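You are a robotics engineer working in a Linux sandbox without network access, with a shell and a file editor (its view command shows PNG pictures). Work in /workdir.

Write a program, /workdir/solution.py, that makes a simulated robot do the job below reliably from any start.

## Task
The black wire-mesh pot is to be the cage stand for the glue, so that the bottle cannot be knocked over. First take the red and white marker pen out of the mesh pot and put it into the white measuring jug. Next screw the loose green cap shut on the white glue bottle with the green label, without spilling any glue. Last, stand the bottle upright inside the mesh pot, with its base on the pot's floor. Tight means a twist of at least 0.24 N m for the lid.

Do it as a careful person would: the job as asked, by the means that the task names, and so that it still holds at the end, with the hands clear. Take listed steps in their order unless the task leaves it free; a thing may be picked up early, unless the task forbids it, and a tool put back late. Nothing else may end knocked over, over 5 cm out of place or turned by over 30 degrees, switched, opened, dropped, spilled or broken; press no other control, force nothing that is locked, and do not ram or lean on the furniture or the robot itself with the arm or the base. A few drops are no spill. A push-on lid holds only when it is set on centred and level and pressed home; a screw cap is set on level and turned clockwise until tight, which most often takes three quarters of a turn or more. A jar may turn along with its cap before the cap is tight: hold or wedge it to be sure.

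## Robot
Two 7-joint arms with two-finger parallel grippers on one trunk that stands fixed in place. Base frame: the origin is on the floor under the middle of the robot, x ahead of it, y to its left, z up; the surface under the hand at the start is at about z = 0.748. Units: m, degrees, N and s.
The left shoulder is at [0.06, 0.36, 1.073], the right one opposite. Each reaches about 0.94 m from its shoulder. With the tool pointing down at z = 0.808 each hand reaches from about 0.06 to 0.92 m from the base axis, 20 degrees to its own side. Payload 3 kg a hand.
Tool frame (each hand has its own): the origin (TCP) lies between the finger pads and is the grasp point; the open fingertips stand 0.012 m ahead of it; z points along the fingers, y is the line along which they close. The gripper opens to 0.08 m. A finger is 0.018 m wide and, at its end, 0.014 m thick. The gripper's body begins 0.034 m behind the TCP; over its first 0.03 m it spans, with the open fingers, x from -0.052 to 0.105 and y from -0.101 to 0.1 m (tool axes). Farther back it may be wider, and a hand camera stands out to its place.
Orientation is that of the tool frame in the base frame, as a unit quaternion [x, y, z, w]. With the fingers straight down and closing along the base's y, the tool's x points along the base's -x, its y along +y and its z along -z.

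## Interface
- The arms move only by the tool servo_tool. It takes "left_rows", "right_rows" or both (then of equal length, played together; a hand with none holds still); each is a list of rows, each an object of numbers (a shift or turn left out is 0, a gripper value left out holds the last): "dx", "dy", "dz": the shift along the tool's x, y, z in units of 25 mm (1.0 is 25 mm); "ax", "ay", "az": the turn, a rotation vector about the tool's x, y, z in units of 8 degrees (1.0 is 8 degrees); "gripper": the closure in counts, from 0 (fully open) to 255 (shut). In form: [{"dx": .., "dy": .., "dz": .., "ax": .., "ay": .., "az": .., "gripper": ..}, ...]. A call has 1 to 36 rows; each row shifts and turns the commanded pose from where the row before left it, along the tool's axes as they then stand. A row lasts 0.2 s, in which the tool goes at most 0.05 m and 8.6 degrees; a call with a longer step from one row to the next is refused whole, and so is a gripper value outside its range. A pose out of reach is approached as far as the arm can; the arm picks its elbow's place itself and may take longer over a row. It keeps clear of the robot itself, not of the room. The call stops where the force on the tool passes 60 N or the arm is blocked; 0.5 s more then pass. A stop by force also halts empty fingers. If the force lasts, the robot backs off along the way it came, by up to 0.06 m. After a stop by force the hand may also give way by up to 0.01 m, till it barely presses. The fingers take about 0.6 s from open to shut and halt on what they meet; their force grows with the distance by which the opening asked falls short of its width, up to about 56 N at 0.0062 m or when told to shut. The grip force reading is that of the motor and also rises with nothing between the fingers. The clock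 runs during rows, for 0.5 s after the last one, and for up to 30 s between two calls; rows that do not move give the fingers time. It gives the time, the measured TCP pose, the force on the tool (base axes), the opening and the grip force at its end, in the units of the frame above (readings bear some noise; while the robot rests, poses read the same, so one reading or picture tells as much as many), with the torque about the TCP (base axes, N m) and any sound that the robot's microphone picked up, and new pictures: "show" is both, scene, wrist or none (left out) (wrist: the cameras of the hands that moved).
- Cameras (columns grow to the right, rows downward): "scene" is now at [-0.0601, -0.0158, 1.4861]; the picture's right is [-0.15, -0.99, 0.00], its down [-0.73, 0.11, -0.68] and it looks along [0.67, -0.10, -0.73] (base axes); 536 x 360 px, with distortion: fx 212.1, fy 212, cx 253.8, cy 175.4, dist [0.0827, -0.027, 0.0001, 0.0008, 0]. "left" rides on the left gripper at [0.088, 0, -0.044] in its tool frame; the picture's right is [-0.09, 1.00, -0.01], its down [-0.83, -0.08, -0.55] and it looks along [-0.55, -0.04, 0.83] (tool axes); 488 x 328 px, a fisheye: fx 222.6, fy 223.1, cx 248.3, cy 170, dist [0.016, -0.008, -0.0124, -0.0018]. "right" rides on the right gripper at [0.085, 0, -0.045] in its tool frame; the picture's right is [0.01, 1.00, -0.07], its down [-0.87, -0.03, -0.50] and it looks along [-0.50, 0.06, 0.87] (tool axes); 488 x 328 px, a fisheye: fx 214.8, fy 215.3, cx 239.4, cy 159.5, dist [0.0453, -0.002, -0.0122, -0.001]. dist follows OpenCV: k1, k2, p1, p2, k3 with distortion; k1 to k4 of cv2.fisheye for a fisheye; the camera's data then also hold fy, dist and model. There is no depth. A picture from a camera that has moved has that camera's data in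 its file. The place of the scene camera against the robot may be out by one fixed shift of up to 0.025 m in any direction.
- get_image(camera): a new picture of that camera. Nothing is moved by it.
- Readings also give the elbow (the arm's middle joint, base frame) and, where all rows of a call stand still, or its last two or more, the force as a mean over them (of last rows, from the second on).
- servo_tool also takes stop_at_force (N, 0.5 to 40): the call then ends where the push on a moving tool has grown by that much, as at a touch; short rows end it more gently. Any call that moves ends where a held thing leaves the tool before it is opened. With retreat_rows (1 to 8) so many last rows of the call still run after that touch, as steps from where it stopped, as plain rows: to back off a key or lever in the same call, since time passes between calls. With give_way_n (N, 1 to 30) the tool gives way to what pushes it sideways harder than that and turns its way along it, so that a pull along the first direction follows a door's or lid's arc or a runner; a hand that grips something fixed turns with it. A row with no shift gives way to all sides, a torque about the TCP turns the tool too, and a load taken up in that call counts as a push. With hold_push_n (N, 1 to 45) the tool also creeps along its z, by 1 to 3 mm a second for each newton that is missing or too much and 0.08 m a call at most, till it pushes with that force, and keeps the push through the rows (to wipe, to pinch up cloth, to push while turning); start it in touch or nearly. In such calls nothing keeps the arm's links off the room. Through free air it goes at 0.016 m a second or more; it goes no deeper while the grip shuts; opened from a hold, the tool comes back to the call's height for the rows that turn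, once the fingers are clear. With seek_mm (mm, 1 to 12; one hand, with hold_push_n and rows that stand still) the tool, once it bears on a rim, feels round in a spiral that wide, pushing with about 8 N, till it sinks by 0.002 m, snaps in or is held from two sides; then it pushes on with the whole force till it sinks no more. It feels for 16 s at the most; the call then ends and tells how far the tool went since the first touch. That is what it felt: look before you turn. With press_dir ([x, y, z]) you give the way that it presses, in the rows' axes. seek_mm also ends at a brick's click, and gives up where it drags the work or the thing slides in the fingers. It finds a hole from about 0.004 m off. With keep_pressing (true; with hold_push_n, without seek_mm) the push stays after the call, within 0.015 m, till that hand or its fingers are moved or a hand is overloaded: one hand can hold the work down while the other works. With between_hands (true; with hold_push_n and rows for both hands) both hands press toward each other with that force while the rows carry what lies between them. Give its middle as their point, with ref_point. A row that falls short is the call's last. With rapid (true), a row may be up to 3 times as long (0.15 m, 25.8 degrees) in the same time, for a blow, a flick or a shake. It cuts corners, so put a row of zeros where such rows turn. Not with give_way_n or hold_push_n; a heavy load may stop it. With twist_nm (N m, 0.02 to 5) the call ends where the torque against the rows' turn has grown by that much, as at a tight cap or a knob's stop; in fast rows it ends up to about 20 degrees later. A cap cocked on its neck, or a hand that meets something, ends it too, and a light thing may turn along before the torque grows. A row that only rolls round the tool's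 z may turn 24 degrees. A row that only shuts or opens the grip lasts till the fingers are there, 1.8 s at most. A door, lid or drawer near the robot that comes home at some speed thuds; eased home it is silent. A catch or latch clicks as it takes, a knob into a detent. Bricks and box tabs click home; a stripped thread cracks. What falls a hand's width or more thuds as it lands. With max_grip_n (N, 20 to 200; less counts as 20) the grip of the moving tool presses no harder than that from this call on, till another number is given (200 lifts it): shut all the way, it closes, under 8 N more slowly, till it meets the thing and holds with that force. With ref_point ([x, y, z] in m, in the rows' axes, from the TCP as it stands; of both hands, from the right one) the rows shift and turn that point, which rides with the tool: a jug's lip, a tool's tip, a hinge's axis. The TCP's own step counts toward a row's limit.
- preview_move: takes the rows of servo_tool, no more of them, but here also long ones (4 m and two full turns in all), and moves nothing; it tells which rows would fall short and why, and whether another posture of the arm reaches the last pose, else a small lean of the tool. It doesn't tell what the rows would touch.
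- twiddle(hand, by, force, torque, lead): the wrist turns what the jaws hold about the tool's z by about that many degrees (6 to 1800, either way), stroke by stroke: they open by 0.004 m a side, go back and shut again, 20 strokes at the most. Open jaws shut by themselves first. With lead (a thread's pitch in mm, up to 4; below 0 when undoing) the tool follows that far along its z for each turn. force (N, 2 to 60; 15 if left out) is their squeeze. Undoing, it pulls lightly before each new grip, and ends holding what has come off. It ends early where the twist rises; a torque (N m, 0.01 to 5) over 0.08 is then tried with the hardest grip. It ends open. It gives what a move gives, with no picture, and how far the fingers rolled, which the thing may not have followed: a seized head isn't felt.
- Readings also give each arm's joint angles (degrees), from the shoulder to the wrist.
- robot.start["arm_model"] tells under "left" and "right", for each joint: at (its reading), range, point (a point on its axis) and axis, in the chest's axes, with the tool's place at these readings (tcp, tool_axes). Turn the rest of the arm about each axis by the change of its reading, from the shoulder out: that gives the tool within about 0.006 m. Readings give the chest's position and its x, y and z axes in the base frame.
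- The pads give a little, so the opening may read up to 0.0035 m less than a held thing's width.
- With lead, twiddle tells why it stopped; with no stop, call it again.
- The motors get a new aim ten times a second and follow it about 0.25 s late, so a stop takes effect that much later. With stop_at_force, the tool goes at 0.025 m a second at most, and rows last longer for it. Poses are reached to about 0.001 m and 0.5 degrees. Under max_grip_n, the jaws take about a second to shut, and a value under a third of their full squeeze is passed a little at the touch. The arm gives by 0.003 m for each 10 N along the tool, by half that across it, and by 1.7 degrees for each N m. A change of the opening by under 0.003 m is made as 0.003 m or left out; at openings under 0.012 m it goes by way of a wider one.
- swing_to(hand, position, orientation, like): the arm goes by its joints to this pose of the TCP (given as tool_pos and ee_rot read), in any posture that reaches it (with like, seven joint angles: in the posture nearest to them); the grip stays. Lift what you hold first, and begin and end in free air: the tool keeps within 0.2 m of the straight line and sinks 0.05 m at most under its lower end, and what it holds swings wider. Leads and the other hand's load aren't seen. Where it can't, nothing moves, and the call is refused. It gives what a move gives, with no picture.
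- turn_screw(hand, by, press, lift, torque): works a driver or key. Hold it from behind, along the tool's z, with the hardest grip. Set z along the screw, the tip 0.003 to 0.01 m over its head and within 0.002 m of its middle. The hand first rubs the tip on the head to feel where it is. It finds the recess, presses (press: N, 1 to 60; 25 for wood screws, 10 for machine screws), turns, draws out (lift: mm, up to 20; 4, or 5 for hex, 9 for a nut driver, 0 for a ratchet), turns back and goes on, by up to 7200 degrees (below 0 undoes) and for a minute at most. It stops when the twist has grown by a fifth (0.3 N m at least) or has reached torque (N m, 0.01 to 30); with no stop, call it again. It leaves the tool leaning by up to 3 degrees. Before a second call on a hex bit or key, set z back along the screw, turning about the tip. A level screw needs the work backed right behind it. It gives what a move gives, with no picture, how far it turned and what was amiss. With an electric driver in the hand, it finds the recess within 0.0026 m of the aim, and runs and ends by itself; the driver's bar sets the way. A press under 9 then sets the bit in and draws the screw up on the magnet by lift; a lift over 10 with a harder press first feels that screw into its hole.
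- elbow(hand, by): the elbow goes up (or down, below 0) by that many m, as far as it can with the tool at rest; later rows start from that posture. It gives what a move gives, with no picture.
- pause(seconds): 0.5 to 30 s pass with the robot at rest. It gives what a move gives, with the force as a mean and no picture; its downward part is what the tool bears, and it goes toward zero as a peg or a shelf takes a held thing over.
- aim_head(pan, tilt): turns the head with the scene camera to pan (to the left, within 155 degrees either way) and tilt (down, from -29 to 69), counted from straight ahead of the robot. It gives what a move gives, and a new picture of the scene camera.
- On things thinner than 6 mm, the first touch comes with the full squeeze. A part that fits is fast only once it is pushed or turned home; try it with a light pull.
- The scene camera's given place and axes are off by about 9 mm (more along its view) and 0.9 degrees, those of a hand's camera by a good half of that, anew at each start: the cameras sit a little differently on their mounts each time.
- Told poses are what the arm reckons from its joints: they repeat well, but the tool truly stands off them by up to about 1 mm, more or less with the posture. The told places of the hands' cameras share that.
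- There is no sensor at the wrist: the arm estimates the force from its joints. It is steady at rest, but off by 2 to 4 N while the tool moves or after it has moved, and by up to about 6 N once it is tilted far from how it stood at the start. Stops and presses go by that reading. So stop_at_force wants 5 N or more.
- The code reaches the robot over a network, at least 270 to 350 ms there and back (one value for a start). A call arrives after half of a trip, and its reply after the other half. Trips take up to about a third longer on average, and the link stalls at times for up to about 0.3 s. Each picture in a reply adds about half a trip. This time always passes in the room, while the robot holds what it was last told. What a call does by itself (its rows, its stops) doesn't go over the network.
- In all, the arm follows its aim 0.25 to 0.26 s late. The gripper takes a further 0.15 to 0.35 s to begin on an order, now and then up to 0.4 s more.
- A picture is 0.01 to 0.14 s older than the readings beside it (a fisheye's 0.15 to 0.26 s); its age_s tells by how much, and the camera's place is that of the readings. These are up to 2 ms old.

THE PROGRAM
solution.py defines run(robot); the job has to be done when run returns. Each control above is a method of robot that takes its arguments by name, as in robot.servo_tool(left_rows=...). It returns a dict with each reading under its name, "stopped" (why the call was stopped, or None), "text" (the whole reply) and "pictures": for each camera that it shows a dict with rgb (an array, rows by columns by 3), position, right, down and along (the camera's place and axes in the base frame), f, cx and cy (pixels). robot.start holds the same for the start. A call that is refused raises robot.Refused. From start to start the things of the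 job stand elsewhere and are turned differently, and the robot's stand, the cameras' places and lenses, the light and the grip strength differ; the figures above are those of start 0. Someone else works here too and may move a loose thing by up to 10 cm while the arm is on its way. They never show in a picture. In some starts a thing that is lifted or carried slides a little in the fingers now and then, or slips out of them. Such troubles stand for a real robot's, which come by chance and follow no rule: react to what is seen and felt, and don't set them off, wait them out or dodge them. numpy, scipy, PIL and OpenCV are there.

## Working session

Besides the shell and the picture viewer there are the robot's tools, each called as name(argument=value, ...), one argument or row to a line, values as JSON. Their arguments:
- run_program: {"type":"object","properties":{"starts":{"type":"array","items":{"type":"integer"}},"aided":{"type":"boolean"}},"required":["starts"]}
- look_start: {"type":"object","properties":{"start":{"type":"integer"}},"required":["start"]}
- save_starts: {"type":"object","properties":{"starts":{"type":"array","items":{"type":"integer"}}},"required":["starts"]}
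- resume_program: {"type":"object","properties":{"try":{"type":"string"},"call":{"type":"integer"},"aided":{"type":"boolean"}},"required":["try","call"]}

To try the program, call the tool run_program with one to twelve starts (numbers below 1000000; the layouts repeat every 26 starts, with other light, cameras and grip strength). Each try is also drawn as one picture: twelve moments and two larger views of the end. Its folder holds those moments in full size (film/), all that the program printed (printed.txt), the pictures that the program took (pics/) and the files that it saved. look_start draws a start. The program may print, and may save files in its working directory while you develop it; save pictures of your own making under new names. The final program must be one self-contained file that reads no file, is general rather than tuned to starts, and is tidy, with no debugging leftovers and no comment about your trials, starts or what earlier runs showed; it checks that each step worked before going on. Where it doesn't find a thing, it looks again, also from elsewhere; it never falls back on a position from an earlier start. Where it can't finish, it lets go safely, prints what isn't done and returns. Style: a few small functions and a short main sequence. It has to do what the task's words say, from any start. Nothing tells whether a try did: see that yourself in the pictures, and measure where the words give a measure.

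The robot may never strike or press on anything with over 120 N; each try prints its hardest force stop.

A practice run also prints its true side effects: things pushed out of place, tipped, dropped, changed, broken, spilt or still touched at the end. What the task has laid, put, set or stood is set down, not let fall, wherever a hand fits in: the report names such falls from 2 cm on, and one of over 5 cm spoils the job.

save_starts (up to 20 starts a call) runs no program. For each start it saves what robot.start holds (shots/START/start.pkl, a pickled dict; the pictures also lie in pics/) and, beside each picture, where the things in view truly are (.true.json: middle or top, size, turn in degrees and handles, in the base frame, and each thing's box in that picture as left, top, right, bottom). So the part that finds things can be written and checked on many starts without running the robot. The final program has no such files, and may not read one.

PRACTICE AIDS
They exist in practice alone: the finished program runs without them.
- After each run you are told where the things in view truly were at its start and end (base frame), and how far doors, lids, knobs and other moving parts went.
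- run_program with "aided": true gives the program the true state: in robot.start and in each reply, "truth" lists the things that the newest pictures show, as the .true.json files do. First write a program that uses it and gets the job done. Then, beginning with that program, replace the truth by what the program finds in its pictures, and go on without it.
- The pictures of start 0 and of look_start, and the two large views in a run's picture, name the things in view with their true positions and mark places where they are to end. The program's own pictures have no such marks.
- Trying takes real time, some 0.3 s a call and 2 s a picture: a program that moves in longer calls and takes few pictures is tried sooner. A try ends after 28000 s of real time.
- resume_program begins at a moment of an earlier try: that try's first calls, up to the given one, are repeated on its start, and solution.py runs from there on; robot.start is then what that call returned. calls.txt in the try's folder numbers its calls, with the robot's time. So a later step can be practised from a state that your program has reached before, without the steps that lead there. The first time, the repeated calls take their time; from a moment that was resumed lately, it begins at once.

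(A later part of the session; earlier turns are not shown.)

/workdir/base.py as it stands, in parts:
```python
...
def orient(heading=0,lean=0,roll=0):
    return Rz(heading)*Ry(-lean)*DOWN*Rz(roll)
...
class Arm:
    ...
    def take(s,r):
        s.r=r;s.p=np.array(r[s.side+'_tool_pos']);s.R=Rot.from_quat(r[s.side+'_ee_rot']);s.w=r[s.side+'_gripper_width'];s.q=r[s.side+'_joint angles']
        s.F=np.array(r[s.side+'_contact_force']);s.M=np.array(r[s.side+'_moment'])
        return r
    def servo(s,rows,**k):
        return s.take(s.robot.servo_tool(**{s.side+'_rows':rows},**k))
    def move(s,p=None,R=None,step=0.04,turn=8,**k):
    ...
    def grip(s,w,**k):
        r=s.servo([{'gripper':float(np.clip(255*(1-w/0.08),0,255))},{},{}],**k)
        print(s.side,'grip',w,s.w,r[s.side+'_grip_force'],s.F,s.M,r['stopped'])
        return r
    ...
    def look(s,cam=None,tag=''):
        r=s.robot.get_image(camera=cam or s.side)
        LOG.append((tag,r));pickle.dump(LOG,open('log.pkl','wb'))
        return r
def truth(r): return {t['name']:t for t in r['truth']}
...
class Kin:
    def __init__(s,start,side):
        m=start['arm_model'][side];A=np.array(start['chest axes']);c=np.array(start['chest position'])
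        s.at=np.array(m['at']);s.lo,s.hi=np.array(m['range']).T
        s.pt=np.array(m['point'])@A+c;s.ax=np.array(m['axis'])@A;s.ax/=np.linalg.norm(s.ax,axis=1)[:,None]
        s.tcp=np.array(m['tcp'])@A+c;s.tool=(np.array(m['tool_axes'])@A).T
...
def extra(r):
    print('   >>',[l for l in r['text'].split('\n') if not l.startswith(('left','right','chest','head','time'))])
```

resume_program(
  try="006_start7",
  call=56,
  aided=true,
)

```text
start 7: the program ran to its end; ended at 152 s after 46 calls; force stops 0; side effects: glue bottle is still touched; picture: runs/007_start7/film.png
truly, at the start (base frame, m): marker pen middle [0.67, -0.116, 0.83], turned 177.0 degrees; measuring jug middle [0.717, -0.421, 0.831], turned 105.0 degrees; glue bottle middle [0.658, 0.074, 0.827], turned 134.0 degrees; pen pot top [0.678, -0.101, 0.762], turned 70.0 degrees; pen pot middle [0.678, -0.101, 0.807], turned 70.0 degrees; lid middle [0.667, 0.287, 0.766], turned -36.0 degrees
truly, at the end (base frame, m): marker pen middle [0.67, -0.116, 0.83], turned 177.0 degrees; glue bottle middle [0.657, 0.075, 0.827], turned 134.0 degrees; pen pot top [0.678, -0.101, 0.762], turned 70.0 degrees; lid middle [0.658, 0.074, 0.892], turned -37.0 degrees; pen pot middle [0.678, -0.101, 0.807], turned 70.0 degrees; paint box lid middle [0.98, 0.097, 0.819], turned to 122.0 degrees (shut 0.0, open 122.0); sponge middle [0.949, -0.159, 0.775]; flowered water mug middle [1.066, -0.038, 0.811], turned -102.0 degrees
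truly, parts that move: paint box lid turns from 0 (shut) to 122 (open) degrees: 122 at the start, 122 to 122 on the way, 122 at the end
0.8914 0.06 -0.04 -20.7 None None
0.8914 0.04 -0.03 -21.7 None None
0.8914 0.08 -0.04 -22.7 None None
       [('glue bottle', [0.658, 0.074, 0.827], 134.0, 1), ('lid', [0.658, 0.074, 0.892], -32.0, 1)]
0.8913 0.07 -0.03 -23.7 None None
0.8913 0.02 -0.02 -24.8 None None
0.8913 0.04 -0.03 -25.8 None None
       [('glue bottle', [0.658, 0.074, 0.827], 134.0, 1), ('lid', [0.658, 0.074, 0.892], -35.0, 1)]
0.8913 0.1 -0.05 -26.8 None None
0.8913 0.04 -0.06 -27.8 None None
0.8913 0.12 -0.08 -28.8 None None
       [('glue bottle', [0.658, 0.075, 0.827], 134.0, 1), ('lid', [0.658, 0.074, 0.892], -38.0, 1)]
0.8912 0.35 -0.2 -29.4 None None
0.8913 0.57 -0.39 -30.1 None None
0.8913 0.76 -0.6 -30.5 None None
       [('glue bottle', [0.658, 0.075, 0.827], 133.0, 0), ('lid', [0.658, 0.074, 0.892], -39.0, 1)]
0.8912 1.0 -0.71 -31.2 None None
0.8913 1.03 -0.75 -32.2 None None
0.8912 0.96 -0.79 -33.2 None None
       [('glue bottle', [0.658, 0.074, 0.827], 132.0, 0), ('lid', [0.658, 0.074, 0.892], -40.0, 0)]
0.8912 0.95 -0.85 -34.2 None None
0.8912 1.05 -0.85 -35.2 None None
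0.8912 0.96 -0.63 -36.5 None None
       [('glue bottle', [0.658, 0.075, 0.827], 133.0, 0), ('lid', [0.658, 0.074, 0.892], -40.0, 1)]
0.8912 0.96 -0.68 -37.3 None None
0.8911 0.8 -0.71 -38.8 None None
0.8911 0.72 -0.83 -39.6 None None
       [('glue bottle', [0.657, 0.075, 0.827], 133.0, 0), ('lid', [0.657, 0.075, 0.892], -40.0, 0)]
0.8911 0.92 -0.84 -40.3 None None
0.8911 0.98 -0.86 -41.2 None None
0.8911 0.88 -0.91 -42.3 None None
       [('glue bottle', [0.657, 0.075, 0.827], 133.0, 0), ('lid', [0.657, 0.075, 0.892], -40.0, 0)]
0.8911 0.89 -0.89 -43.3 None None
0.891 0.93 -0.88 -44.4 None None
0.8911 0.98 -0.81 -45.3 None None
       [('glue bottle', [0.657, 0.075, 0.827], 133.0, 0), ('lid', [0.657, 0.075, 0.892], -40.0, 0)]
0.8911 0.89 -0.77 -46.5 None None
0.8911 0.89 -0.8 -47.4 None None
0.8911 0.98 -0.77 -48.4 None None
       [('glue bottle', [0.657, 0.075, 0.827], 133.0, 0), ('lid', [0.657, 0.075, 0.892], -40.0, 0)]
0.8911 0.69 -0.7 -48.0 None None
0.8911 0.54 -0.41 -47.4 None None
0.8911 0.17 0.0 -46.7 None None
0.8911 0.14 0.11 -46.1 None None
left grip 0.036 0.0364 0.1 [-1.3  0.1 -1.5] [ 0.04 -0.04  0.13] None
       [('glue bottle', [0.657, 0.075, 0.827], 134.0, 0), ('lid', [0.658, 0.074, 0.892], -37.0, 0)]
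```

```bash
cd /workdir; cat base.py > solution.py; cat >> solution.py <<'E'
def run(robot):
    L=Arm(robot,'left');R=Arm(robot,'right')
    def tr(cam='right'):
        print('      ',[(n,t['centre'],t['yaw'],t['tilt']) for n,t in truth(L.look(cam)).items() if n in('lid','glue bottle')])
    def pr(r): print(L.M[2],r['right_moment'][2],round(L.R.as_euler('ZYX',degrees=True)[0],1),r['stopped'],r.get('heard'),end=' | ')
    for i in range(12):
        pr(L.servo([{'az':1/8},{},{}]))
    tr()
    pr(L.grip(0.036));tr()
    pr(L.grip(0));tr()
    for i in range(12):
        pr(L.servo([{'az':-1/8},{},{}]))
    tr()
    r=L.take(robot.twiddle(hand='left',by=25,force=30,torque=0.4,lead=3));extra(r);pr(r);tr()
    pr(L.grip(0));tr()
    for i in range(8):
        pr(L.servo([{'az':-1/8},{},{}]))
    tr()
E
```

```text
(no output)
```

resume_program(
  try="006_start7",
  call=56,
  aided=true,
)

```text
start 7: the program ran to its end; ended at 164 s after 43 calls; force stops 0; side effects: glue bottle is still touched; glue bottle/cap is still touched; picture: runs/008_start7/film.png
truly, at the start (base frame, m): marker pen middle [0.67, -0.116, 0.83], turned 177.0 degrees; measuring jug middle [0.717, -0.421, 0.831], turned 105.0 degrees; glue bottle middle [0.658, 0.074, 0.827], turned 134.0 degrees; pen pot top [0.678, -0.101, 0.762], turned 70.0 degrees; pen pot middle [0.678, -0.101, 0.807], turned 70.0 degrees; lid middle [0.667, 0.287, 0.766], turned -36.0 degrees
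truly, at the end (base frame, m): marker pen middle [0.67, -0.116, 0.83], turned 177.0 degrees; glue bottle middle [0.657, 0.075, 0.827], turned 134.0 degrees; pen pot top [0.678, -0.101, 0.762], turned 70.0 degrees; lid middle [0.658, 0.074, 0.892], turned -29.0 degrees; pen pot middle [0.678, -0.101, 0.807], turned 70.0 degrees; flowered water mug middle [1.066, -0.038, 0.811], turned -102.0 degrees
0.06 -0.04 -20.7 None None | 0.04 -0.03 -21.7 None None | 0.08 -0.04 -22.7 None None | 0.13 -0.04 -23.7 None None | 0.09 -0.03 -24.8 None None | 0.09 -0.03 -25.8 None None | 0.28 -0.01 -26.8 None None | 0.22 -0.02 -27.8 None None | 0.27 -0.02 -28.7 None None | 0.42 -0.37 -29.5 None None | 0.66 -0.52 -30.0 None None | 0.75 -0.6 -30.5 None None |        [('glue bottle', [0.658, 0.075, 0.827], 133.0, 0), ('lid', [0.658, 0.074, 0.892], -39.0, 0)]
left grip 0.036 0.036 0.0 [-0.6  0.  -0.2] [-0.06 -0.06  0.18] None
0.18 0.03 -30.4 None None |        [('glue bottle', [0.657, 0.075, 0.827], 134.0, 0), ('lid', [0.658, 0.074, 0.892], -38.0, 0)]
left grip 0 0.0272 41.1 [-0.5  0.  -0.1] [-0.06  0.    0.18] None
0.18 0.03 -30.4 None None |        [('glue bottle', [0.657, 0.075, 0.827], 134.0, 0), ('lid', [0.658, 0.074, 0.892], -38.0, 0)]
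0.32 -0.18 -30.7 None None | 0.13 -0.01 -29.7 None None | 0.11 -0.01 -28.8 None None | 0.16 0.01 -27.8 None None | 0.21 -0.04 -26.9 None None | 0.16 -0.02 -25.9 None None | 0.06 -0.02 -25.0 None None | 0.03 0.0 -24.0 None None | 0.12 0.0 -23.0 None None | 0.1 0.02 -21.7 None None | 0.27 0.03 -21.0 None None | 0.1 0.09 -19.8 None None |        [('glue bottle', [0.657, 0.075, 0.827], 134.0, 0), ('lid', [0.658, 0.074, 0.892], -27.0, 0)]
   >> ['fingers rolled: 10.0', 'strokes: 2', 'stopped: the twist at the wrist rose to the torque asked for']
0.06 -0.04 -34.9 the twist at the wrist rose to the torque asked for None |        [('glue bottle', [0.657, 0.075, 0.827], 134.0, 0), ('lid', [0.658, 0.074, 0.892], -36.0, 0)]
left grip 0 0.0276 40.9 [-1.1  0.1 -0.9] [-0.15 -0.07  0.06] None
0.06 0.0 -34.9 None None |        [('glue bottle', [0.657, 0.075, 0.827], 134.0, 0), ('lid', [0.658, 0.074, 0.892], -37.0, 0)]
0.11 0.01 -33.8 None None | 0.03 0.03 -32.9 None None | -0.05 0.02 -31.9 None None | -0.08 0.03 -31.0 None None | -0.02 0.02 -30.0 None None | 0.06 0.04 -29.0 None None | 0.08 0.04 -27.7 None None | 0.1 0.02 -26.7 None None |        [('glue bottle', [0.657, 0.075, 0.827], 134.0, 0), ('lid', [0.658, 0.074, 0.892], -29.0, 0)]
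```

```bash
cd /workdir; cat base.py > solution.py; cat >> solution.py <<'E'
def run(robot):
    L=Arm(robot,'left');R=Arm(robot,'right')
    def tr(cam='left'):
        print('      ',[(n,t['centre'],t['yaw'],t['tilt']) for n,t in truth(L.look(cam)).items() if n in('lid','glue bottle')])
    import io,contextlib
    for off in [(2,0),(0,-2.5),(-1,1),(-3,-1),(1,0),(0,1)]:
        p=np.array([0.658+off[0]/1000,0.074+off[1]/1000,0.916])
        with contextlib.redirect_stdout(io.StringIO()):
            L.move([*L.p[:2],0.918],orient(-180),step=0.005)
            L.move(p,orient(-180));L.move(p,orient(-180))
            L.move(p-[0,0,0.02],orient(-180),step=0.002,stop_at_force=5)
        print(off,L.p,L.F)
        r=L.servo([{}]*3,hold_push_n=8,seek_mm=4);extra(r);print(L.p,L.F,r['time_s']);tr()
E
```

```text
(no output)
```

resume_program(
  try="005_start7",
  call=24,
  aided=true,
)

```text
start 7: the program ran to its end; ended at 137 s after 36 calls; force stops 0; side effects: glue bottle is still touched; glue bottle/cap is still touched; picture: runs/009_start7/film.png
truly, at the start (base frame, m): marker pen middle [0.67, -0.116, 0.83], turned 177.0 degrees; measuring jug middle [0.717, -0.421, 0.831], turned 105.0 degrees; glue bottle middle [0.658, 0.074, 0.827], turned 134.0 degrees; pen pot top [0.678, -0.101, 0.762], turned 70.0 degrees; pen pot middle [0.678, -0.101, 0.807], turned 70.0 degrees; lid middle [0.667, 0.287, 0.766], turned -36.0 degrees
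truly, at the end (base frame, m): marker pen middle [0.67, -0.116, 0.83], turned 177.0 degrees; glue bottle middle [0.658, 0.076, 0.827], turned 135.0 degrees; pen pot top [0.678, -0.101, 0.762], turned 70.0 degrees; lid middle [0.659, 0.076, 0.895], turned -127.0 degrees; pen pot middle [0.678, -0.101, 0.807], turned 70.0 degrees; sponge middle [0.949, -0.159, 0.775]; flowered water mug middle [1.066, -0.038, 0.811], turned -102.0 degrees
truly, parts that move: paint box lid turns from 0 (shut) to 122 (open) degrees: 122 at the start, 122 to 122 on the way, 122 at the end
(2, 0) [0.6602 0.0744 0.9125] [-0.8 -0.5  0.5]
   >> ['the left tool went since the first touch: [-0.0029, -0.001, -0.0095]', 'stopped in row 3 (left hand): it sank and bears again, or is held from two sides; the commanded pose is now the measured one']
[0.6576 0.0734 0.9031] [ 0.9 -0.2  0.2] 51.8
       [('glue bottle', [0.657, 0.075, 0.827], 134.0, 0), ('lid', [0.657, 0.074, 0.895], -128.0, 0)]
(0, -2.5) [0.6581 0.0718 0.9127] [ 0.1 -0.8  0.6]
   >> ['the left tool went since the first touch: [0.0, 0.0034, -0.0094]', 'stopped in row 3 (left hand): it sank and bears again, or is held from two sides; the commanded pose is now the measured one']
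[0.6585 0.0751 0.9032] [-0.5  0.8 -0.3] 64.1
       [('glue bottle', [0.658, 0.075, 0.827], 135.0, 1), ('lid', [0.658, 0.075, 0.895], -128.0, 1)]
(-1, 1) [0.6569 0.0742 0.9129] [-0.6 -1.5 -0.2]
   >> ['the left tool went since the first touch: [0.0018, 0.0008, -0.0093]', 'stopped in row 3 (left hand): it sank and bears again, or is held from two sides; the commanded pose is now the measured one']
[0.659  0.0748 0.9033] [-0.7 -0.1 -0.2] 74.5
       [('glue bottle', [0.658, 0.075, 0.827], 135.0, 1), ('lid', [0.659, 0.075, 0.895], -128.0, 1)]
(-3, -1) [0.6556 0.0736 0.9128] [ 0.  -0.9  0.2]
   >> ['the left tool went since the first touch: [0.0033, 0.001, -0.0095]', 'stopped in row 3 (left hand): it sank and bears again, or is held from two sides; the commanded pose is now the measured one']
[0.659  0.0742 0.9034] [ 0.1  0.7 -0.2] 87.8
       [('glue bottle', [0.658, 0.075, 0.827], 135.0, 1), ('lid', [0.659, 0.075, 0.895], -128.0, 1)]
(1, 0) [0.6589 0.0741 0.9034] [-1.3 -0.5 -0.3]
   >> ['the left tool went since the first touch: [0.001, 0.0022, 0.0001]']
[0.6598 0.076  0.9033] [-4.5 -4.   6.7] 111.9
       [('glue bottle', [0.659, 0.076, 0.827], 135.0, 1), ('lid', [0.66, 0.077, 0.895], -128.0, 1)]
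(0, 1) [0.6584 0.0742 0.9031] [0.8 0.9 0.2]
   >> ['the left tool went since the first touch: [0.0002, 0.0012, 0.0]']
[0.6588 0.0755 0.903 ] [-3.7 -4.6  7.4] 135.9
       [('glue bottle', [0.658, 0.076, 0.827], 135.0, 0), ('lid', [0.659, 0.076, 0.895], -127.0, 0)]
```

```bash
cd /workdir; mkdir -p src; cat > src/arm.py <<'E'
import numpy as np
import cv2
from scipy.optimize import least_squares
from scipy.spatial.transform import Rotation as Rot

UP = np.array([0.0, 0.0, 1.0])


class Trouble(Exception):
    """A step did not work out."""


def flat(degrees):
    return np.array([np.cos(np.radians(degrees)), np.sin(np.radians(degrees)), 0.0])


def bearing(v):
    return float(np.degrees(np.arctan2(v[1], v[0])))


def span(v):
    return float(np.hypot(v[0], v[1]))


def attitude(heading, lean=0.0, roll=180.0):
    return Rot.from_euler("ZYZ", [heading, 180.0 - lean, roll], degrees=True)


def off_segment(p, a, b):
    p, a, b = p[:2], a[:2], b[:2]
    t = np.clip((p - a) @ (b - a) / max((b - a) @ (b - a), 1e-9), 0, 1)
    return span(p - a - t * (b - a))


class Arm:
    def __init__(self, robot, side):
        self.robot, self.side, self.reply = robot, side, robot.start
        self.shoulder = np.add(robot.start["arm_model"][side]["point"][0], robot.start["chest position"])

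    pos = property(lambda self: np.array(self.reply[self.side + "_tool_pos"]))
    rot = property(lambda self: Rot.from_quat(self.reply[self.side + "_ee_rot"]))
    width = property(lambda self: self.reply[self.side + "_gripper_width"])

    def servo(self, rows, **options):
        for i in range(0, len(rows), 36):
            self.reply = self.robot.servo_tool(**{self.side + "_rows": rows[i:i + 36]}, **options)
            if self.reply["stopped"]:
                break
        return self.reply["stopped"]

    def line(self, pos, rot=None, step=0.04, turn=8.0, **options):
        shift = pos - self.pos
        spin = np.zeros(3) if rot is None else (self.rot.inv() * rot).as_rotvec(degrees=True)
        n = int(max(np.linalg.norm(shift) / step, np.linalg.norm(spin) / turn)) + 1
        rows = []
        for i in range(n):
            local = (self.rot * Rot.from_rotvec(spin * i / n, degrees=True)).inv().apply(shift / n)
            rows.append(dict(zip(("dx", "dy", "dz", "ax", "ay", "az"), np.r_[local / 0.025, spin / n / 8].tolist())))
        return self.servo(rows + [{}, {}], **options)

    def move(self, pos, rot=None, **options):
        rot = self.rot if rot is None else rot
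        for _ in range(2):
            stopped = self.line(pos, rot, **options)
            if stopped:
                raise Trouble(f"the {self.side} hand {stopped}")
            if np.linalg.norm(pos - self.pos) < 0.0015:
                return
        if np.linalg.norm(pos - self.pos) > 0.005:
            raise Trouble(f"the {self.side} hand does not reach {np.round(pos, 3)}")

    def touch(self, pos, force=5.0):
        return self.line(pos, step=0.003, stop_at_force=force)

    def open(self, width=0.08):
        self.servo([{"gripper": 255 * (1 - width / 0.08)}, {}, {}])

    def shut(self, force):
        self.servo([{"gripper": 255}, {}, {}], max_grip_n=force)
        return self.width

    def swing(self, pos, rot, like):
        self.reply = self.robot.swing_to(hand=self.side, position=pos.tolist(), orientation=rot.as_quat().tolist(), like=like)

    def heading(self, pos):
        return bearing(pos - self.shoulder)

    def lean_for(self, pos):
        for lean in range(0, 60, 2):
            c, s = flat(lean)[:2]
            out = span(pos - self.shoulder) - 0.207 * s - 0.088 * c
            if np.hypot(out, pos[2] + 0.207 * c - 0.088 * s - self.shoulder[2]) < 0.70:
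                break
        return lean
E
cat > src/rec.py <<'E'

import pickle, traceback, time
class Recorder:
    def __init__(s, robot):
        s._r=robot; s.start=robot.start; s.Refused=robot.Refused; s.log=[]; s.last=robot.start; s.n=0; s.T={}
        s.trace=open('trace.txt','w'); s.note(robot.start,'start')
    def note(s,r,tag):
        for t in r.get('truth') or []:
            s.T[t['name']]=t
        for c,p in (r.get('pictures') or {}).items():
            q=dict(p); q['png']=cv2.imencode('.png',q.pop('rgb'))[1]
            s.log.append(dict(n=s.n,tag=tag,cam=c,pic=q,truth=r.get('truth'),state={k:v for k,v in s.last.items() if k not in('pictures','text','truth')}))
    def __getattr__(s,name):
        def f(**k):
            tag='/'.join(fr.name for fr in traceback.extract_stack()[:-1] if 'solution' in fr.filename and fr.name not in ('run','job'))
            r=getattr(s._r,name)(**k); s.n+=1
            if 'time_s' in r:
                s.last=r
                h=k.get('hand') or ('left' if 'left_rows' in k else 'right')
                o={a:b for a,b in k.items() if not a.endswith('rows') and a not in('position','orientation','like','hand')}
                print(s.n,r['time_s'],tag,h,o,r[h+'_tool_pos'],'w',r[h+'_gripper_width'],r[h+'_grip_force'],'F',r[h+'_contact_force'],'Mz',r['left_moment'][2],r['right_moment'][2],'q',[round(x) for x in r[h+'_joint angles']],[l[:110] for l in r['text'].split('\n') if not l.startswith(('left','right','chest','head','time'))],file=s.trace,flush=True)
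            s.note(r,tag)
            if r.get('truth'):
                print(s.n,tag,'   T',[(t['name'][:4],t['centre'],t['yaw'],t['tilt']) for t in r['truth'] if 'centre' in t and t['name'] in('lid','glue bottle','marker pen','pen pot','measuring jug')],file=s.trace,flush=True)
            return r
        return f
job=run
def run(robot):
    global REC
    REC=Recorder(robot)
    try: job(REC)
    finally: pickle.dump(REC.log,open('log.pkl','wb'))
E
cat > src/aided.py <<'E'

def true_foot(name,z):
    t=REC.T[{'pen':'marker pen','jug':'measuring jug','pot':'pen pot','cap':'lid','bottle':'glue bottle'}[name]]
    p=np.array(t.get('centre') or t['top'])
    if name=='jug': p=p-0.014*flat(t['yaw'])
    p[2]=z
    return p
class World:
    def __init__(s,robot):
        s.robot=robot;s.left=Arm(robot,'left');s.right=Arm(robot,'right')
        s.z=REC.T['glue bottle']['foot_top_z'][0]
    def look(s,arm): s.robot.get_image(camera=arm.side)
    def at(s,n): return true_foot(n,s.z)
    def park(s,arm):
        if arm.pos[2]<s.z+0.24: arm.move(np.r_[arm.pos[:2],s.z+0.25])
        arm.move(np.array([0.5,arm.shoulder[1]*1.2,s.z+0.33]),attitude(0,0,180))
def survey(w):
    for arm,(a,b) in((w.right,(-0.42,-0.12)),(w.left,(0.33,0.08))):
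        if arm is w.right: w.left.move(np.array([0.5,0.4,w.z+0.36]))
        for x,y,z,h,l,r in[(0.55,a,0.33,0,-15,0),(0.52,b,0.33,0,10,0),(0.68,max(a,b),0.32,0,0,90),(0.74,b,0.30,0,10,165),(0.72,a,0.30,0,28,180)]:
            arm.move(np.array([x,y,w.z+z]),attitude(h,l,r));w.look(arm)
        w.park(arm)
def hover(w,arm,name,heights,att):
    for h in heights:
        for i in range(3):
            p=w.at(name)
            arm.move(p+h*UP,att(p),step=0.025);w.look(arm)
            if span(w.at(name)-p)<0.004: break
            print('MOVED',name,p,w.at(name),'at hover',h)
    return w.at(name)
def carry(w,name,dest,grip_h,lift,force):
    goal=w.at(dest) if isinstance(dest,str) else dest
    src=w.at(name)
    def need(a): return max(a.lean_for(p+h*UP) for p in(src,goal) for h in(grip_h,grip_h+max(lift,0.1)))
    arm=min((w.right,w.left),key=lambda a:(need(a),span(src-a.shoulder)+span(goal-a.shoulder)));lean=need(arm)
    print('carry',name,arm.side,lean)
    att=lambda p:attitude(arm.heading(p)+10,lean)
    arm.open()
    src=hover(w,arm,name,(0.24,0.18),att)
    arm.move(src+grip_h*UP,att(src),step=0.005,stop_at_force=6);w.look(arm)
    wd=arm.shut(force);print('width',wd)
    arm.move(src+(grip_h+lift)*UP,step=0.02);w.look(arm)
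    if isinstance(dest,str): goal=hover(w,arm,dest,(grip_h+lift,),att)
    else: arm.move(goal+(grip_h+lift)*UP,att(goal),step=0.015);w.look(arm)
    if lift>0.03:
        arm.move(goal+(grip_h+0.03)*UP,step=0.005,stop_at_force=6);w.look(arm)
    print('touch',arm.touch(goal+(grip_h-0.01)*UP),arm.pos[2]-w.z-grip_h)
    arm.open(wd+0.02)
    arm.move(goal+0.19*UP,step=0.015);w.look(arm)
    arm.move(goal+0.25*UP);w.look(arm)
    w.park(arm)
def plan_hold(w):
    b,c,pot,jug=[w.at(n) for n in('bottle','cap','pot','jug')]
    best=None
    for dx in np.arange(-0.3,0.31,0.02):
        for dy in np.arange(-0.3,0.41,0.02):
            p=b+[dx,dy,0]
            if p[0]<min(b[0],c[0]-0.03)-1e-6 or w.left.lean_for(p+0.2*UP)>0 or span(p-c)<0.11: continue
            if span(p-b)>0.01 and (off_segment(pot,b,p)<0.085 or off_segment(c,b,p)<0.055 or off_segment(jug,b,p)<0.16): continue
            for d in(35,45,55,28):
                h=w.right.heading(p)-d
                if np.linalg.norm(p-0.207*flat(h)+0.15*UP-w.right.shoulder)>0.68: continue
                a,e=p-0.04*flat(h),p-0.3*flat(h)
                if off_segment(pot,a,e)<0.165 or off_segment(jug,a,e)<0.28: continue
                cost=span(p-b)+abs(d-35)*0.0005
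                if best is None or cost<best[0]: best=(cost,p,h)
    return best[1:]
def cap(w):
    L,R=w.left,w.right
    p,h=plan_hold(w);print('hold',p-w.at('bottle'),h)
    if span(p-w.at('bottle'))>0.01: carry(w,'bottle',p,0.134,0.008,20)
    b=w.at('bottle');c=w.at('cap')
    roll=150
    if span(c-b)<0.16:
        roll=(-bearing(b-c)+60)%360-60
        roll=float(np.clip(roll,10,195))
    print('cap roll',roll,span(c-b),bearing(b-c))
    att=lambda p:attitude(0,0,roll)
    L.open(0.05)
    c=hover(w,L,'cap',(0.2,0.07),att)
    L.move(c+0.025*UP,step=0.015)
    L.touch(c);print('table',L.pos[2]-w.z)
    L.move(np.r_[c[:2],L.pos[2]+0.003]);w.look(L)
    print(L.shut(30));w.look(L)
    wait=b+0.22*flat(h+90)+0.2*UP
    L.move(c+0.2*UP,step=0.025);L.move(wait,attitude(h,0,150),step=0.025);w.look(L)
    H=attitude(h,87);ax=H.apply(UP)
    R.open()
    R.swing(b+0.3*UP-0.08*ax,H,[45,25,0,110,-125,60,-30]);w.look(R)
    b=w.at('bottle')
    R.move(b+0.12*UP-0.08*ax);w.look(R)
    b=w.at('bottle')
    R.move(b+0.06*UP-0.07*ax,step=0.005,stop_at_force=8);w.look(R)
    b=w.at('bottle')
    R.move(b+0.06*UP-0.003*ax,step=0.005,stop_at_force=8)
    print(R.shut(40));w.look(R)
    b=hover(w,L,'bottle',(0.22,0.178),lambda p:attitude(h))
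    L.move(b+0.16*UP,step=0.005);w.look(L)
    L.touch(b+0.135*UP);print('first touch',L.pos-b)
    if L.pos[2]-w.z>0.149:
        L.servo([{}]*3,hold_push_n=8,seek_mm=4);print('seek',L.pos-b)
    w.look(L);seat=L.pos
    n=9;total=0
    for s in range(14):
        r0=L.rot
        st=L.servo([{'az':0.5}]*n,hold_push_n=5,twist_nm=0.35)
        total+=(r0.inv()*L.rot).as_rotvec(degrees=True)[2]
        if st: break
        L.open(0.036);L.move(seat-total/360*0.004*UP,attitude(h+36));L.shut(30);n=18
    print('turned',total,L.pos-seat)
    L.open(0.036);L.move(seat-total/360*0.004*UP,attitude(h+10));L.shut(45)
    m0=np.array([L.reply['left_moment'][2],-L.reply['right_moment'][2]])
    for i in range(12):
        L.servo([{'az':1/8},{},{}]);m=np.array([L.reply['left_moment'][2],-L.reply['right_moment'][2]])-m0
        if m.mean()>0.5: break
    print('twist',i,m)
    L.open(0.045);w.look(L);L.move(b+0.2*UP,step=0.015);w.look(L);w.park(L)
    R.open();R.move(b+0.06*UP-0.08*ax,step=0.015);w.look(R);R.move(b+0.3*UP-0.08*ax)
    R.swing(np.array([0.5,-0.3,w.z+0.35]),attitude(0,0,170),[5,0,0,120,0,60,-170])
def run(robot):
    w=World(robot)
    survey(w)
    try:
        carry(w,'pen','jug',0.130,0.17,20)
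        cap(w)
        carry(w,'bottle','pot',0.135,0.125,40)
    except Trouble as e:
        print('TROUBLE',e,w.left.reply.get('heard'),w.right.reply.get('heard'))
        for i in range(2):
            w.look(w.left);w.look(w.right);robot.pause(seconds=2)
    robot.get_image(camera='scene')
E
cat src/arm.py src/aided.py src/rec.py > solution.py; python3 -c "
from solution import *
from base import orient
print((attitude(20,30,170).inv()*orient(20,30,170)).magnitude())"
```

```text
1.788364452201523e-16
```

run_program(
  starts=[0,1,19],
  aided=true,
)

```text
start 0: the program crashed; ended at 18 s after 10 calls; force stops 0; side effects: none; picture: runs/010_start0/film.png
truly, at the start (base frame, m): marker pen middle [0.594, -0.051, 0.819], turned -5.0 degrees; measuring jug middle [0.573, -0.444, 0.82], turned -89.0 degrees; glue bottle middle [0.651, 0.17, 0.817], turned 13.0 degrees; lid middle [0.663, 0.232, 0.756], turned -83.0 degrees
truly, at the end (base frame, m): marker pen middle [0.594, -0.051, 0.819], turned -5.0 degrees; measuring jug middle [0.573, -0.444, 0.82], turned -89.0 degrees; glue bottle middle [0.651, 0.17, 0.817], turned 13.0 degrees; pen pot top [0.586, -0.066, 0.752], turned -112.0 degrees; pen pot middle [0.586, -0.066, 0.797], turned -112.0 degrees; paint box lid middle [0.936, -0.013, 0.808], turned to 122.0 degrees (shut 0.0, open 122.0); flowered water mug middle [1.001, -0.16, 0.8], turned -110.0 degrees; sponge middle [0.905, -0.315, 0.765]; white paint cake middle [0.997, -0.058, 0.764], turned -83.0 degrees; yellow paint cake middle [0.995, -0.038, 0.764], turned -85.0 degrees; scarlet paint cake middle [0.992, -0.017, 0.764], turned -84.0 degrees; lid middle [0.663, 0.232, 0.756], turned -83.0 degrees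; crimson paint cake middle [0.991, 0.003, 0.764], turned -84.0 degrees; bright blue paint cake middle [0.988, 0.024, 0.764], turned -84.0 degrees; dark blue paint cake middle [0.986, 0.044, 0.764], turned -84.0 degrees; light green paint cake middle [1.029, -0.055, 0.764], turned -84.0 degrees
truly, parts that move: paint box lid turns from 0 (shut) to 122 (open) degrees: 122 at the start, 122 to 122 on the way, 122 at the end
Traceback (most recent call last):
  File "solution.py", line 256, in run
    try: job(REC)
         ~~~^^^^^
  File "solution.py", line 216, in run
    survey(w)
    ~~~~~~^^^
  File "solution.py", line 115, in survey
    arm.move(np.array([x,y,w.z+z]),attitude(h,l,r));w.look(arm)
    ~~~~~~~~^^^^^^^^^^^^^^^^^^^^^^^^^^^^^^^^^^^^^^^
  File "solution.py", line 70, in move
    raise Trouble(f"the {self.side} hand does not reach {np.round(pos, 3)}")
<run_path>.Trouble: the right hand does not reach [ 0.74  -0.12   1.048]

start 1: the program crashed; ended at 18 s after 9 calls; force stops 0; side effects: none; picture: runs/010_start1/film.png
truly, at the start (base frame, m): marker pen middle [0.823, 0.02, 0.826], turned -50.0 degrees; measuring jug middle [0.662, -0.371, 0.827], turned -58.0 degrees; glue bottle middle [0.672, -0.103, 0.824], turned 119.0 degrees; pen pot top [0.807, 0.015, 0.759], turned -156.0 degrees; lid middle [0.7, 0.246, 0.763], turned -94.0 degrees; pen pot middle [0.807, 0.015, 0.804], turned -156.0 degrees
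truly, at the end (base frame, m): marker pen middle [0.823, 0.02, 0.826], turned -50.0 degrees; measuring jug middle [0.662, -0.371, 0.827], turned -58.0 degrees; glue bottle middle [0.672, -0.103, 0.824], turned 119.0 degrees; pen pot top [0.807, 0.015, 0.759], turned -156.0 degrees; pen pot middle [0.807, 0.015, 0.804], turned -156.0 degrees; paint box lid middle [0.983, -0.002, 0.816], turned to 122.0 degrees (shut 0.0, open 122.0); sponge middle [0.87, -0.339, 0.774]; flowered water mug middle [1.045, -0.15, 0.808], turned -112.0 degrees; lid middle [0.7, 0.246, 0.763], turned -94.0 degrees; white paint cake middle [1.043, -0.048, 0.771], turned -85.0 degrees; yellow paint cake middle [1.041, -0.028, 0.771], turned -86.0 degrees
truly, parts that move: paint box lid turns from 0 (shut) to 122 (open) degrees: 122 at the start, 122 to 122 on the way, 122 at the end
Traceback (most recent call last):
  File "solution.py", line 256, in run
    try: job(REC)
         ~~~^^^^^
  File "solution.py", line 216, in run
    survey(w)
    ~~~~~~^^^
  File "solution.py", line 115, in survey
    arm.move(np.array([x,y,w.z+z]),attitude(h,l,r));w.look(arm)
    ~~~~~~~~^^^^^^^^^^^^^^^^^^^^^^^^^^^^^^^^^^^^^^^
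  File "solution.py", line 70, in move
    raise Trouble(f"the {self.side} hand does not reach {np.round(pos, 3)}")
<run_path>.Trouble: the right hand does not reach [ 0.74  -0.12   1.055]

start 19: the program crashed; ended at 19 s after 10 calls; force stops 0; side effects: none; picture: runs/010_start19/film.png
truly, at the start (base frame, m): marker pen middle [0.858, -0.137, 0.823], turned -10.0 degrees; measuring jug middle [0.806, -0.325, 0.826], turned -20.0 degrees; glue bottle middle [0.647, 0.035, 0.823], turned -170.0 degrees; pen pot top [0.872, -0.138, 0.759], turned 174.0 degrees; lid middle [0.704, 0.274, 0.762], turned -105.0 degrees
truly, at the end (base frame, m): marker pen middle [0.858, -0.137, 0.823], turned -10.0 degrees; measuring jug middle [0.806, -0.325, 0.826], turned -20.0 degrees; glue bottle middle [0.647, 0.035, 0.823], turned -170.0 degrees; pen pot top [0.872, -0.138, 0.759], turned 174.0 degrees; pen pot middle [0.871, -0.138, 0.804], turned 174.0 degrees; sponge middle [0.937, -0.252, 0.772]; lid middle [0.704, 0.274, 0.762], turned -105.0 degrees; paint box lid middle [1.02, 0.073, 0.815], turned to 122.0 degrees (shut 0.0, open 122.0)
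truly, parts that move: paint box lid turns from 0 (shut) to 122 (open) degrees: 122 at the start, 122 to 122 on the way, 122 at the end
Traceback (most recent call last):
  File "solution.py", line 256, in run
    try: job(REC)
         ~~~^^^^^
  File "solution.py", line 216, in run
    survey(w)
    ~~~~~~^^^
  File "solution.py", line 115, in survey
    arm.move(np.array([x,y,w.z+z]),attitude(h,l,r));w.look(arm)
    ~~~~~~~~^^^^^^^^^^^^^^^^^^^^^^^^^^^^^^^^^^^^^^^
  File "solution.py", line 70, in move
    raise Trouble(f"the {self.side} hand does not reach {np.round(pos, 3)}")
<run_path>.Trouble: the right hand does not reach [ 0.74  -0.12   1.054]
```

```bash
cd /workdir; grep -v "   T" runs/010_start0/trace.txt | cut -c1-330; grep -v "   T" runs/010_start1/trace.txt | tail -3| cut -c1-330
```

```text
1 2.3 survey/move/line/servo left {} [0.5003, 0.3999, 1.1077] w 0.0801 0.0 F [0.0, -0.1, 1.3] Mz 0.24 0.12 q [0, -20, -5, 134, -2, 66, -4] []
2 4.6 survey/move/line/servo right {} [0.5496, -0.42, 1.078] w 0.0801 0.0 F [0.9, -0.9, 0.0] Mz 0.26 -0.04 q [-2, -1, -4, 116, -2, 80, -6] []
4 8.1 survey/move/line/servo right {} [0.522, -0.1196, 1.078] w 0.0801 0.0 F [-0.3, 1.6, -1.6] Mz 0.16 0.01 q [12, -9, 16, 130, -3, 50, 30] []
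5 9.6 survey/move/line/servo right {} [0.5197, -0.1205, 1.078] w 0.0801 0.1 F [0.0, 1.6, -2.3] Mz 0.11 0.0 q [12, -10, 16, 131, -3, 50, 30] []
7 13.8 survey/move/line/servo right {} [0.6801, -0.12, 1.0673] w 0.0801 0.1 F [-0.6, -0.3, -2.2] Mz 0.08 0.0 q [12, 21, 11, 91, -4, 68, 114] []
9 17.0 survey/move/line/servo right {} [0.7142, -0.1192, 1.0572] w 0.0801 0.0 F [0.0, 1.2, -1.9] Mz 0.2 0.01 q [72, 82, -106, 84, 86, 101, 119] []
10 18.1 survey/move/line/servo right {} [0.7138, -0.1205, 1.0561] w 0.0801 0.0 F [0.4, 0.9, -2.6] Mz 0.24 0.1 q [72, 82, -105, 84, 86, 101, 119] []
6 12.6 survey/move/line/servo right {} [0.6805, -0.12, 1.075] w 0.08 0.1 F [-0.4, -0.4, -0.3] Mz 0.01 -0.09 q [12, 21, 11, 90, -4, 70, 114] []
8 16.4 survey/move/line/servo right {} [0.7147, -0.1209, 1.0633] w 0.08 0.1 F [-1.1, -0.4, -0.1] Mz 0.03 0.03 q [71, 82, -106, 84, 86, 101, 119] []
9 18.2 survey/move/line/servo right {} [0.7139, -0.1195, 1.0633] w 0.08 0.0 F [-0.7, -0.8, -0.3] Mz 0.03 0.0 q [72, 82, -106, 84, 86, 101, 119] []
```

```bash
cd /workdir; sed -i 's/(0.68,max(a,b),0.32,0,0,90)/(0.68,a,0.32,0,0,90)/; s/attitude(h,l,r));w.look(arm)/attitude(h,l,r*np.sign(a)));w.look(arm)/' src/aided.py; cat src/arm.py src/aided.py src/rec.py > solution.py
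```

```text
(no output)
```

run_program(
  starts=[0,1],
  aided=true,
)

```text
start 0: the program ran to its end; ended at 76 s after 41 calls; force stops 0; side effects: none; picture: runs/011_start0/film.png
truly, at the start (base frame, m): marker pen middle [0.594, -0.051, 0.819], turned -5.0 degrees; measuring jug middle [0.573, -0.444, 0.82], turned -89.0 degrees; glue bottle middle [0.651, 0.17, 0.817], turned 13.0 degrees; lid middle [0.663, 0.232, 0.756], turned -83.0 degrees
truly, at the end (base frame, m): marker pen middle [0.594, -0.051, 0.819], turned 1.0 degrees; measuring jug middle [0.573, -0.444, 0.82], turned -89.0 degrees; glue bottle middle [0.651, 0.17, 0.817], turned 13.0 degrees; pen pot top [0.586, -0.066, 0.752], turned -112.0 degrees; pen pot middle [0.586, -0.066, 0.797], turned -112.0 degrees; lid middle [0.663, 0.232, 0.756], turned -83.0 degrees; sponge middle [0.905, -0.315, 0.765]
truly, parts that move: heat tool switch slides from 0 (shut) to 14 (open) mm: 0 at the start, 0 to 0 on the way, 0 at the end; paint box lid turns from 0 (shut) to 122 (open) degrees: 122 at the start, 122 to 122 on the way, 122 at the end
carry pen right 0
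width 0.0169
TROUBLE the right hand stopped in row 4 (right hand): the held thing left the tool; the commanded pose is now the measured one None None

start 1: the program ran to its end; ended at 324 s after 159 calls; force stops 0; side effects: none; picture: runs/011_start1/film.png
truly, at the start (base frame, m): marker pen middle [0.823, 0.02, 0.826], turned -50.0 degrees; measuring jug middle [0.662, -0.371, 0.827], turned -58.0 degrees; glue bottle middle [0.672, -0.103, 0.824], turned 119.0 degrees; pen pot top [0.807, 0.015, 0.759], turned -156.0 degrees; lid middle [0.7, 0.246, 0.763], turned -94.0 degrees; pen pot middle [0.807, 0.015, 0.804], turned -156.0 degrees
truly, at the end (base frame, m): marker pen middle [0.654, -0.36, 0.827], turned -97.0 degrees; measuring jug middle [0.662, -0.371, 0.827], turned -58.0 degrees; glue bottle middle [0.807, 0.013, 0.828], turned 131.0 degrees; pen pot top [0.807, 0.015, 0.759], turned -156.0 degrees
truly, parts that move: heat tool switch slides from 0 (shut) to 14 (open) mm: 0 at the start, 0 to 0 on the way, 0 at the end; paint box lid turns from 0 (shut) to 122 (open) degrees: 122 at the start, 122 to 122 on the way, 122 at the end
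carry pen right 26
width 0.017
touch stopped in row 13 (right hand): the force on the tool changed by as much as was asked; the commanded pose now lies on the row's line, as far along as the tool got 0.0
hold [3.33066907e-16 2.00000000e-02 0.00000000e+00] -10.647808740196531
carry bottle right 0
width 0.0218
touch stopped in row 5 (right hand): the force on the tool changed by as much as was asked; the commanded pose now lies on the row's line, as far along as the tool got -0.00019999999999997797
cap roll 150 0.33018933962198116 -94.86451443776052
table 0.01200000000000001
0.0266
0.0445
first touch [-0.0003  0.0002  0.1436]
turned 273.6496402047741 [ 0.0007  0.0002 -0.0036]
twist 4 [0.66 0.58]
carry bottle left 14
width 0.0275
touch stopped in row 11 (left hand): the force on the tool changed by as much as was asked; the commanded pose now lies on the row's line, as far along as the tool got 0.0047000000000000375
```

```bash
cd /workdir; python3 - <<'E'
s=open('src/aided.py').read()
i=s.index('def run(robot):')
s=s[:i]+'''def attempt(w,f,*a):
    for k in range(3):
        try: return f(w,*a)
        except Trouble as e:
            arm=w.left if 'left hand' in str(e) else w.right
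            print('TROUBLE',REC.n,e,arm.reply.get('heard'),arm.pos-w.z*UP)
            w.look(arm);arm.move(np.r_[arm.pos[:2],w.z+0.3]);arm.open();w.look(arm)
            T=[REC.T[n] for n in('lid','glue bottle','marker pen')]
            print([(t['centre'],t['tilt']) for t in T])
            if T[0]['tilt']>10 or T[1]['tilt']>10 or T[2]['tilt']<85 or w.right.pos[2]<w.z+0.1: raise
def run(robot):
    w=World(robot)
    survey(w)
    try:
        attempt(w,carry,'pen','jug',0.130,0.17,20)
        attempt(w,cap)
        attempt(w,carry,'bottle','pot',0.135,0.125,40)
    except Trouble as e:
        print('GIVE UP')
'''
s=s.replace("print('touch',arm.touch(goal+(grip_h-0.01)*UP),arm.pos[2]-w.z-grip_h)","print('touch',bool(arm.touch(goal+(grip_h-0.01)*UP)),round(arm.pos[2]-w.z-grip_h,4))")
s=s.replace("print('width',wd)","").replace("print(L.shut(30))","L.shut(30)").replace("print(R.shut(40))","R.shut(40)")
s=s.replace("print('hold',p-w.at('bottle'),h)","print('hold',np.round(p-w.at('bottle'),2),round(h))").replace("print('cap roll',roll,span(c-b),bearing(b-c))","").replace(";print('table',L.pos[2]-w.z)","")
open('src/aided.py','w').write(s)
E
cat src/arm.py src/aided.py src/rec.py > solution.py; tail -32 runs/011_start1/trace.txt | grep "  T" | cut -c1-300
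```

```text
140 carry/hover/move/line/servo    T [('mark', [0.654, -0.36, 0.827], -97.0, 90), ('meas', [0.662, -0.371, 0.827], -58.0, 0), ('glue', [0.672, -0.083, 0.824], 121.0, 0), ('lid', [0.672, -0.083, 0.888], -47.0, 0), ('pen ', [0.807, 0.015, 0.804], -156.0, 0)]
141 carry/hover/look    T [('mark', [0.654, -0.36, 0.827], -97.0, 90), ('meas', [0.662, -0.371, 0.827], -58.0, 0), ('glue', [0.672, -0.083, 0.824], 121.0, 0), ('lid', [0.672, -0.083, 0.888], -47.0, 0), ('pen ', [0.807, 0.015, 0.804], -156.0, 0)]
142 carry/move/line/servo    T [('mark', [0.654, -0.36, 0.827], -97.0, 90), ('meas', [0.662, -0.371, 0.827], -58.0, 0), ('glue', [0.672, -0.083, 0.824], 121.0, 0), ('lid', [0.672, -0.083, 0.888], -47.0, 0), ('pen ', [0.807, 0.015, 0.804], -156.0, 0)]
143 carry/look    T [('mark', [0.654, -0.36, 0.827], -97.0, 90), ('meas', [0.662, -0.371, 0.827], -58.0, 0), ('glue', [0.672, -0.083, 0.824], 121.0, 0), ('lid', [0.672, -0.083, 0.888], -47.0, 0), ('pen ', [0.807, 0.015, 0.804], -156.0, 0)]
144 carry/shut/servo    T [('mark', [0.654, -0.36, 0.827], -97.0, 90), ('meas', [0.662, -0.371, 0.827], -58.0, 0), ('glue', [0.672, -0.084, 0.824], 121.0, 0), ('lid', [0.672, -0.083, 0.889], -47.0, 0), ('pen ', [0.807, 0.015, 0.804], -156.0, 0)]
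145 carry/move/line/servo    T [('mark', [0.654, -0.36, 0.827], -97.0, 90), ('meas', [0.662, -0.371, 0.827], -58.0, 0), ('glue', [0.672, -0.084, 0.948], 121.0, 1), ('lid', [0.672, -0.084, 1.012], -47.0, 1), ('pen ', [0.807, 0.015, 0.804], -156.0, 0)]
146 carry/look    T [('mark', [0.654, -0.36, 0.827], -97.0, 90), ('meas', [0.662, -0.371, 0.827], -58.0, 0), ('glue', [0.672, -0.084, 0.948], 121.0, 1), ('lid', [0.672, -0.084, 1.012], -47.0, 1), ('pen ', [0.807, 0.015, 0.804], -156.0, 0)]
147 carry/hover/move/line/servo    T [('mark', [0.654, -0.36, 0.827], -97.0, 90), ('meas', [0.662, -0.371, 0.827], -58.0, 0), ('glue', [0.807, 0.014, 0.948], 132.0, 1), ('lid', [0.807, 0.015, 1.013], -37.0, 1), ('pen ', [0.807, 0.015, 0.804], -156.0, 0)]
148 carry/hover/look    T [('mark', [0.654, -0.36, 0.827], -97.0, 90), ('meas', [0.662, -0.371, 0.827], -58.0, 0), ('glue', [0.807, 0.014, 0.948], 131.0, 1), ('lid', [0.807, 0.015, 1.013], -37.0, 1), ('pen ', [0.807, 0.015, 0.804], -156.0, 0)]
149 carry/move/line/servo    T [('mark', [0.654, -0.36, 0.827], -97.0, 90), ('meas', [0.662, -0.371, 0.827], -58.0, 0), ('glue', [0.807, 0.014, 0.852], 131.0, 1), ('lid', [0.807, 0.015, 0.917], -37.0, 1), ('pen ', [0.807, 0.015, 0.804], -156.0, 0)]
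150 carry/look    T [('mark', [0.654, -0.36, 0.827], -97.0, 90), ('meas', [0.662, -0.371, 0.827], -58.0, 0), ('glue', [0.807, 0.014, 0.852], 131.0, 1), ('lid', [0.807, 0.015, 0.917], -37.0, 1), ('pen ', [0.807, 0.015, 0.804], -156.0, 0)]
151 carry/touch/line/servo    T [('mark', [0.654, -0.36, 0.827], -97.0, 90), ('meas', [0.662, -0.371, 0.827], -58.0, 0), ('glue', [0.808, 0.014, 0.828], 131.0, 1), ('lid', [0.808, 0.015, 0.893], -37.0, 1), ('pen ', [0.807, 0.015, 0.804], -156.0, 0)]
152 carry/open/servo    T [('mark', [0.654, -0.36, 0.827], -97.0, 90), ('meas', [0.662, -0.371, 0.827], -58.0, 0), ('glue', [0.807, 0.013, 0.828], 131.0, 0), ('lid', [0.807, 0.013, 0.892], -37.0, 0), ('pen ', [0.807, 0.015, 0.804], -156.0, 0)]
153 carry/move/line/servo    T [('mark', [0.654, -0.36, 0.827], -97.0, 90), ('meas', [0.662, -0.371, 0.827], -58.0, 0), ('glue', [0.807, 0.013, 0.828], 131.0, 0), ('lid', [0.807, 0.013, 0.892], -37.0, 0), ('pen ', [0.807, 0.015, 0.804], -156.0, 0)]
154 carry/look    T [('mark', [0.654, -0.36, 0.827], -97.0, 90), ('meas', [0.662, -0.371, 0.827], -58.0, 0), ('glue', [0.807, 0.013, 0.828], 131.0, 0), ('lid', [0.807, 0.013, 0.892], -37.0, 0), ('pen ', [0.807, 0.015, 0.804], -156.0, 0)]
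155 carry/move/line/servo    T [('mark', [0.654, -0.36, 0.827], -97.0, 90), ('meas', [0.662, -0.371, 0.827], -58.0, 0), ('glue', [0.807, 0.013, 0.828], 131.0, 0), ('lid', [0.807, 0.013, 0.892], -37.0, 0), ('pen ', [0.807, 0.015, 0.804], -156.0, 0)]
156 carry/look    T [('mark', [0.654, -0.36, 0.827], -97.0, 90), ('meas', [0.662, -0.371, 0.827], -58.0, 0), ('glue', [0.807, 0.013, 0.828], 131.0, 0), ('lid', [0.807, 0.013, 0.892], -37.0, 0), ('pen ', [0.807, 0.015, 0.804], -156.0, 0)]
157 carry/park/move/line/servo    T [('mark', [0.654, -0.36, 0.827], -97.0, 90), ('meas', [0.662, -0.371, 0.827], -58.0, 0), ('glue', [0.807, 0.013, 0.828], 131.0, 0)]
158 carry/park/move/line/servo    T [('mark', [0.654, -0.36, 0.827], -97.0, 90), ('meas', [0.662, -0.371, 0.827], -58.0, 0), ('glue', [0.807, 0.013, 0.828], 131.0, 0)]
159     T [('mark', [0.654, -0.36, 0.827], -97.0, 90), ('meas', [0.662, -0.371, 0.827], -58.0, 0), ('glue', [0.807, 0.013, 0.828], 131.0, 0)]
```

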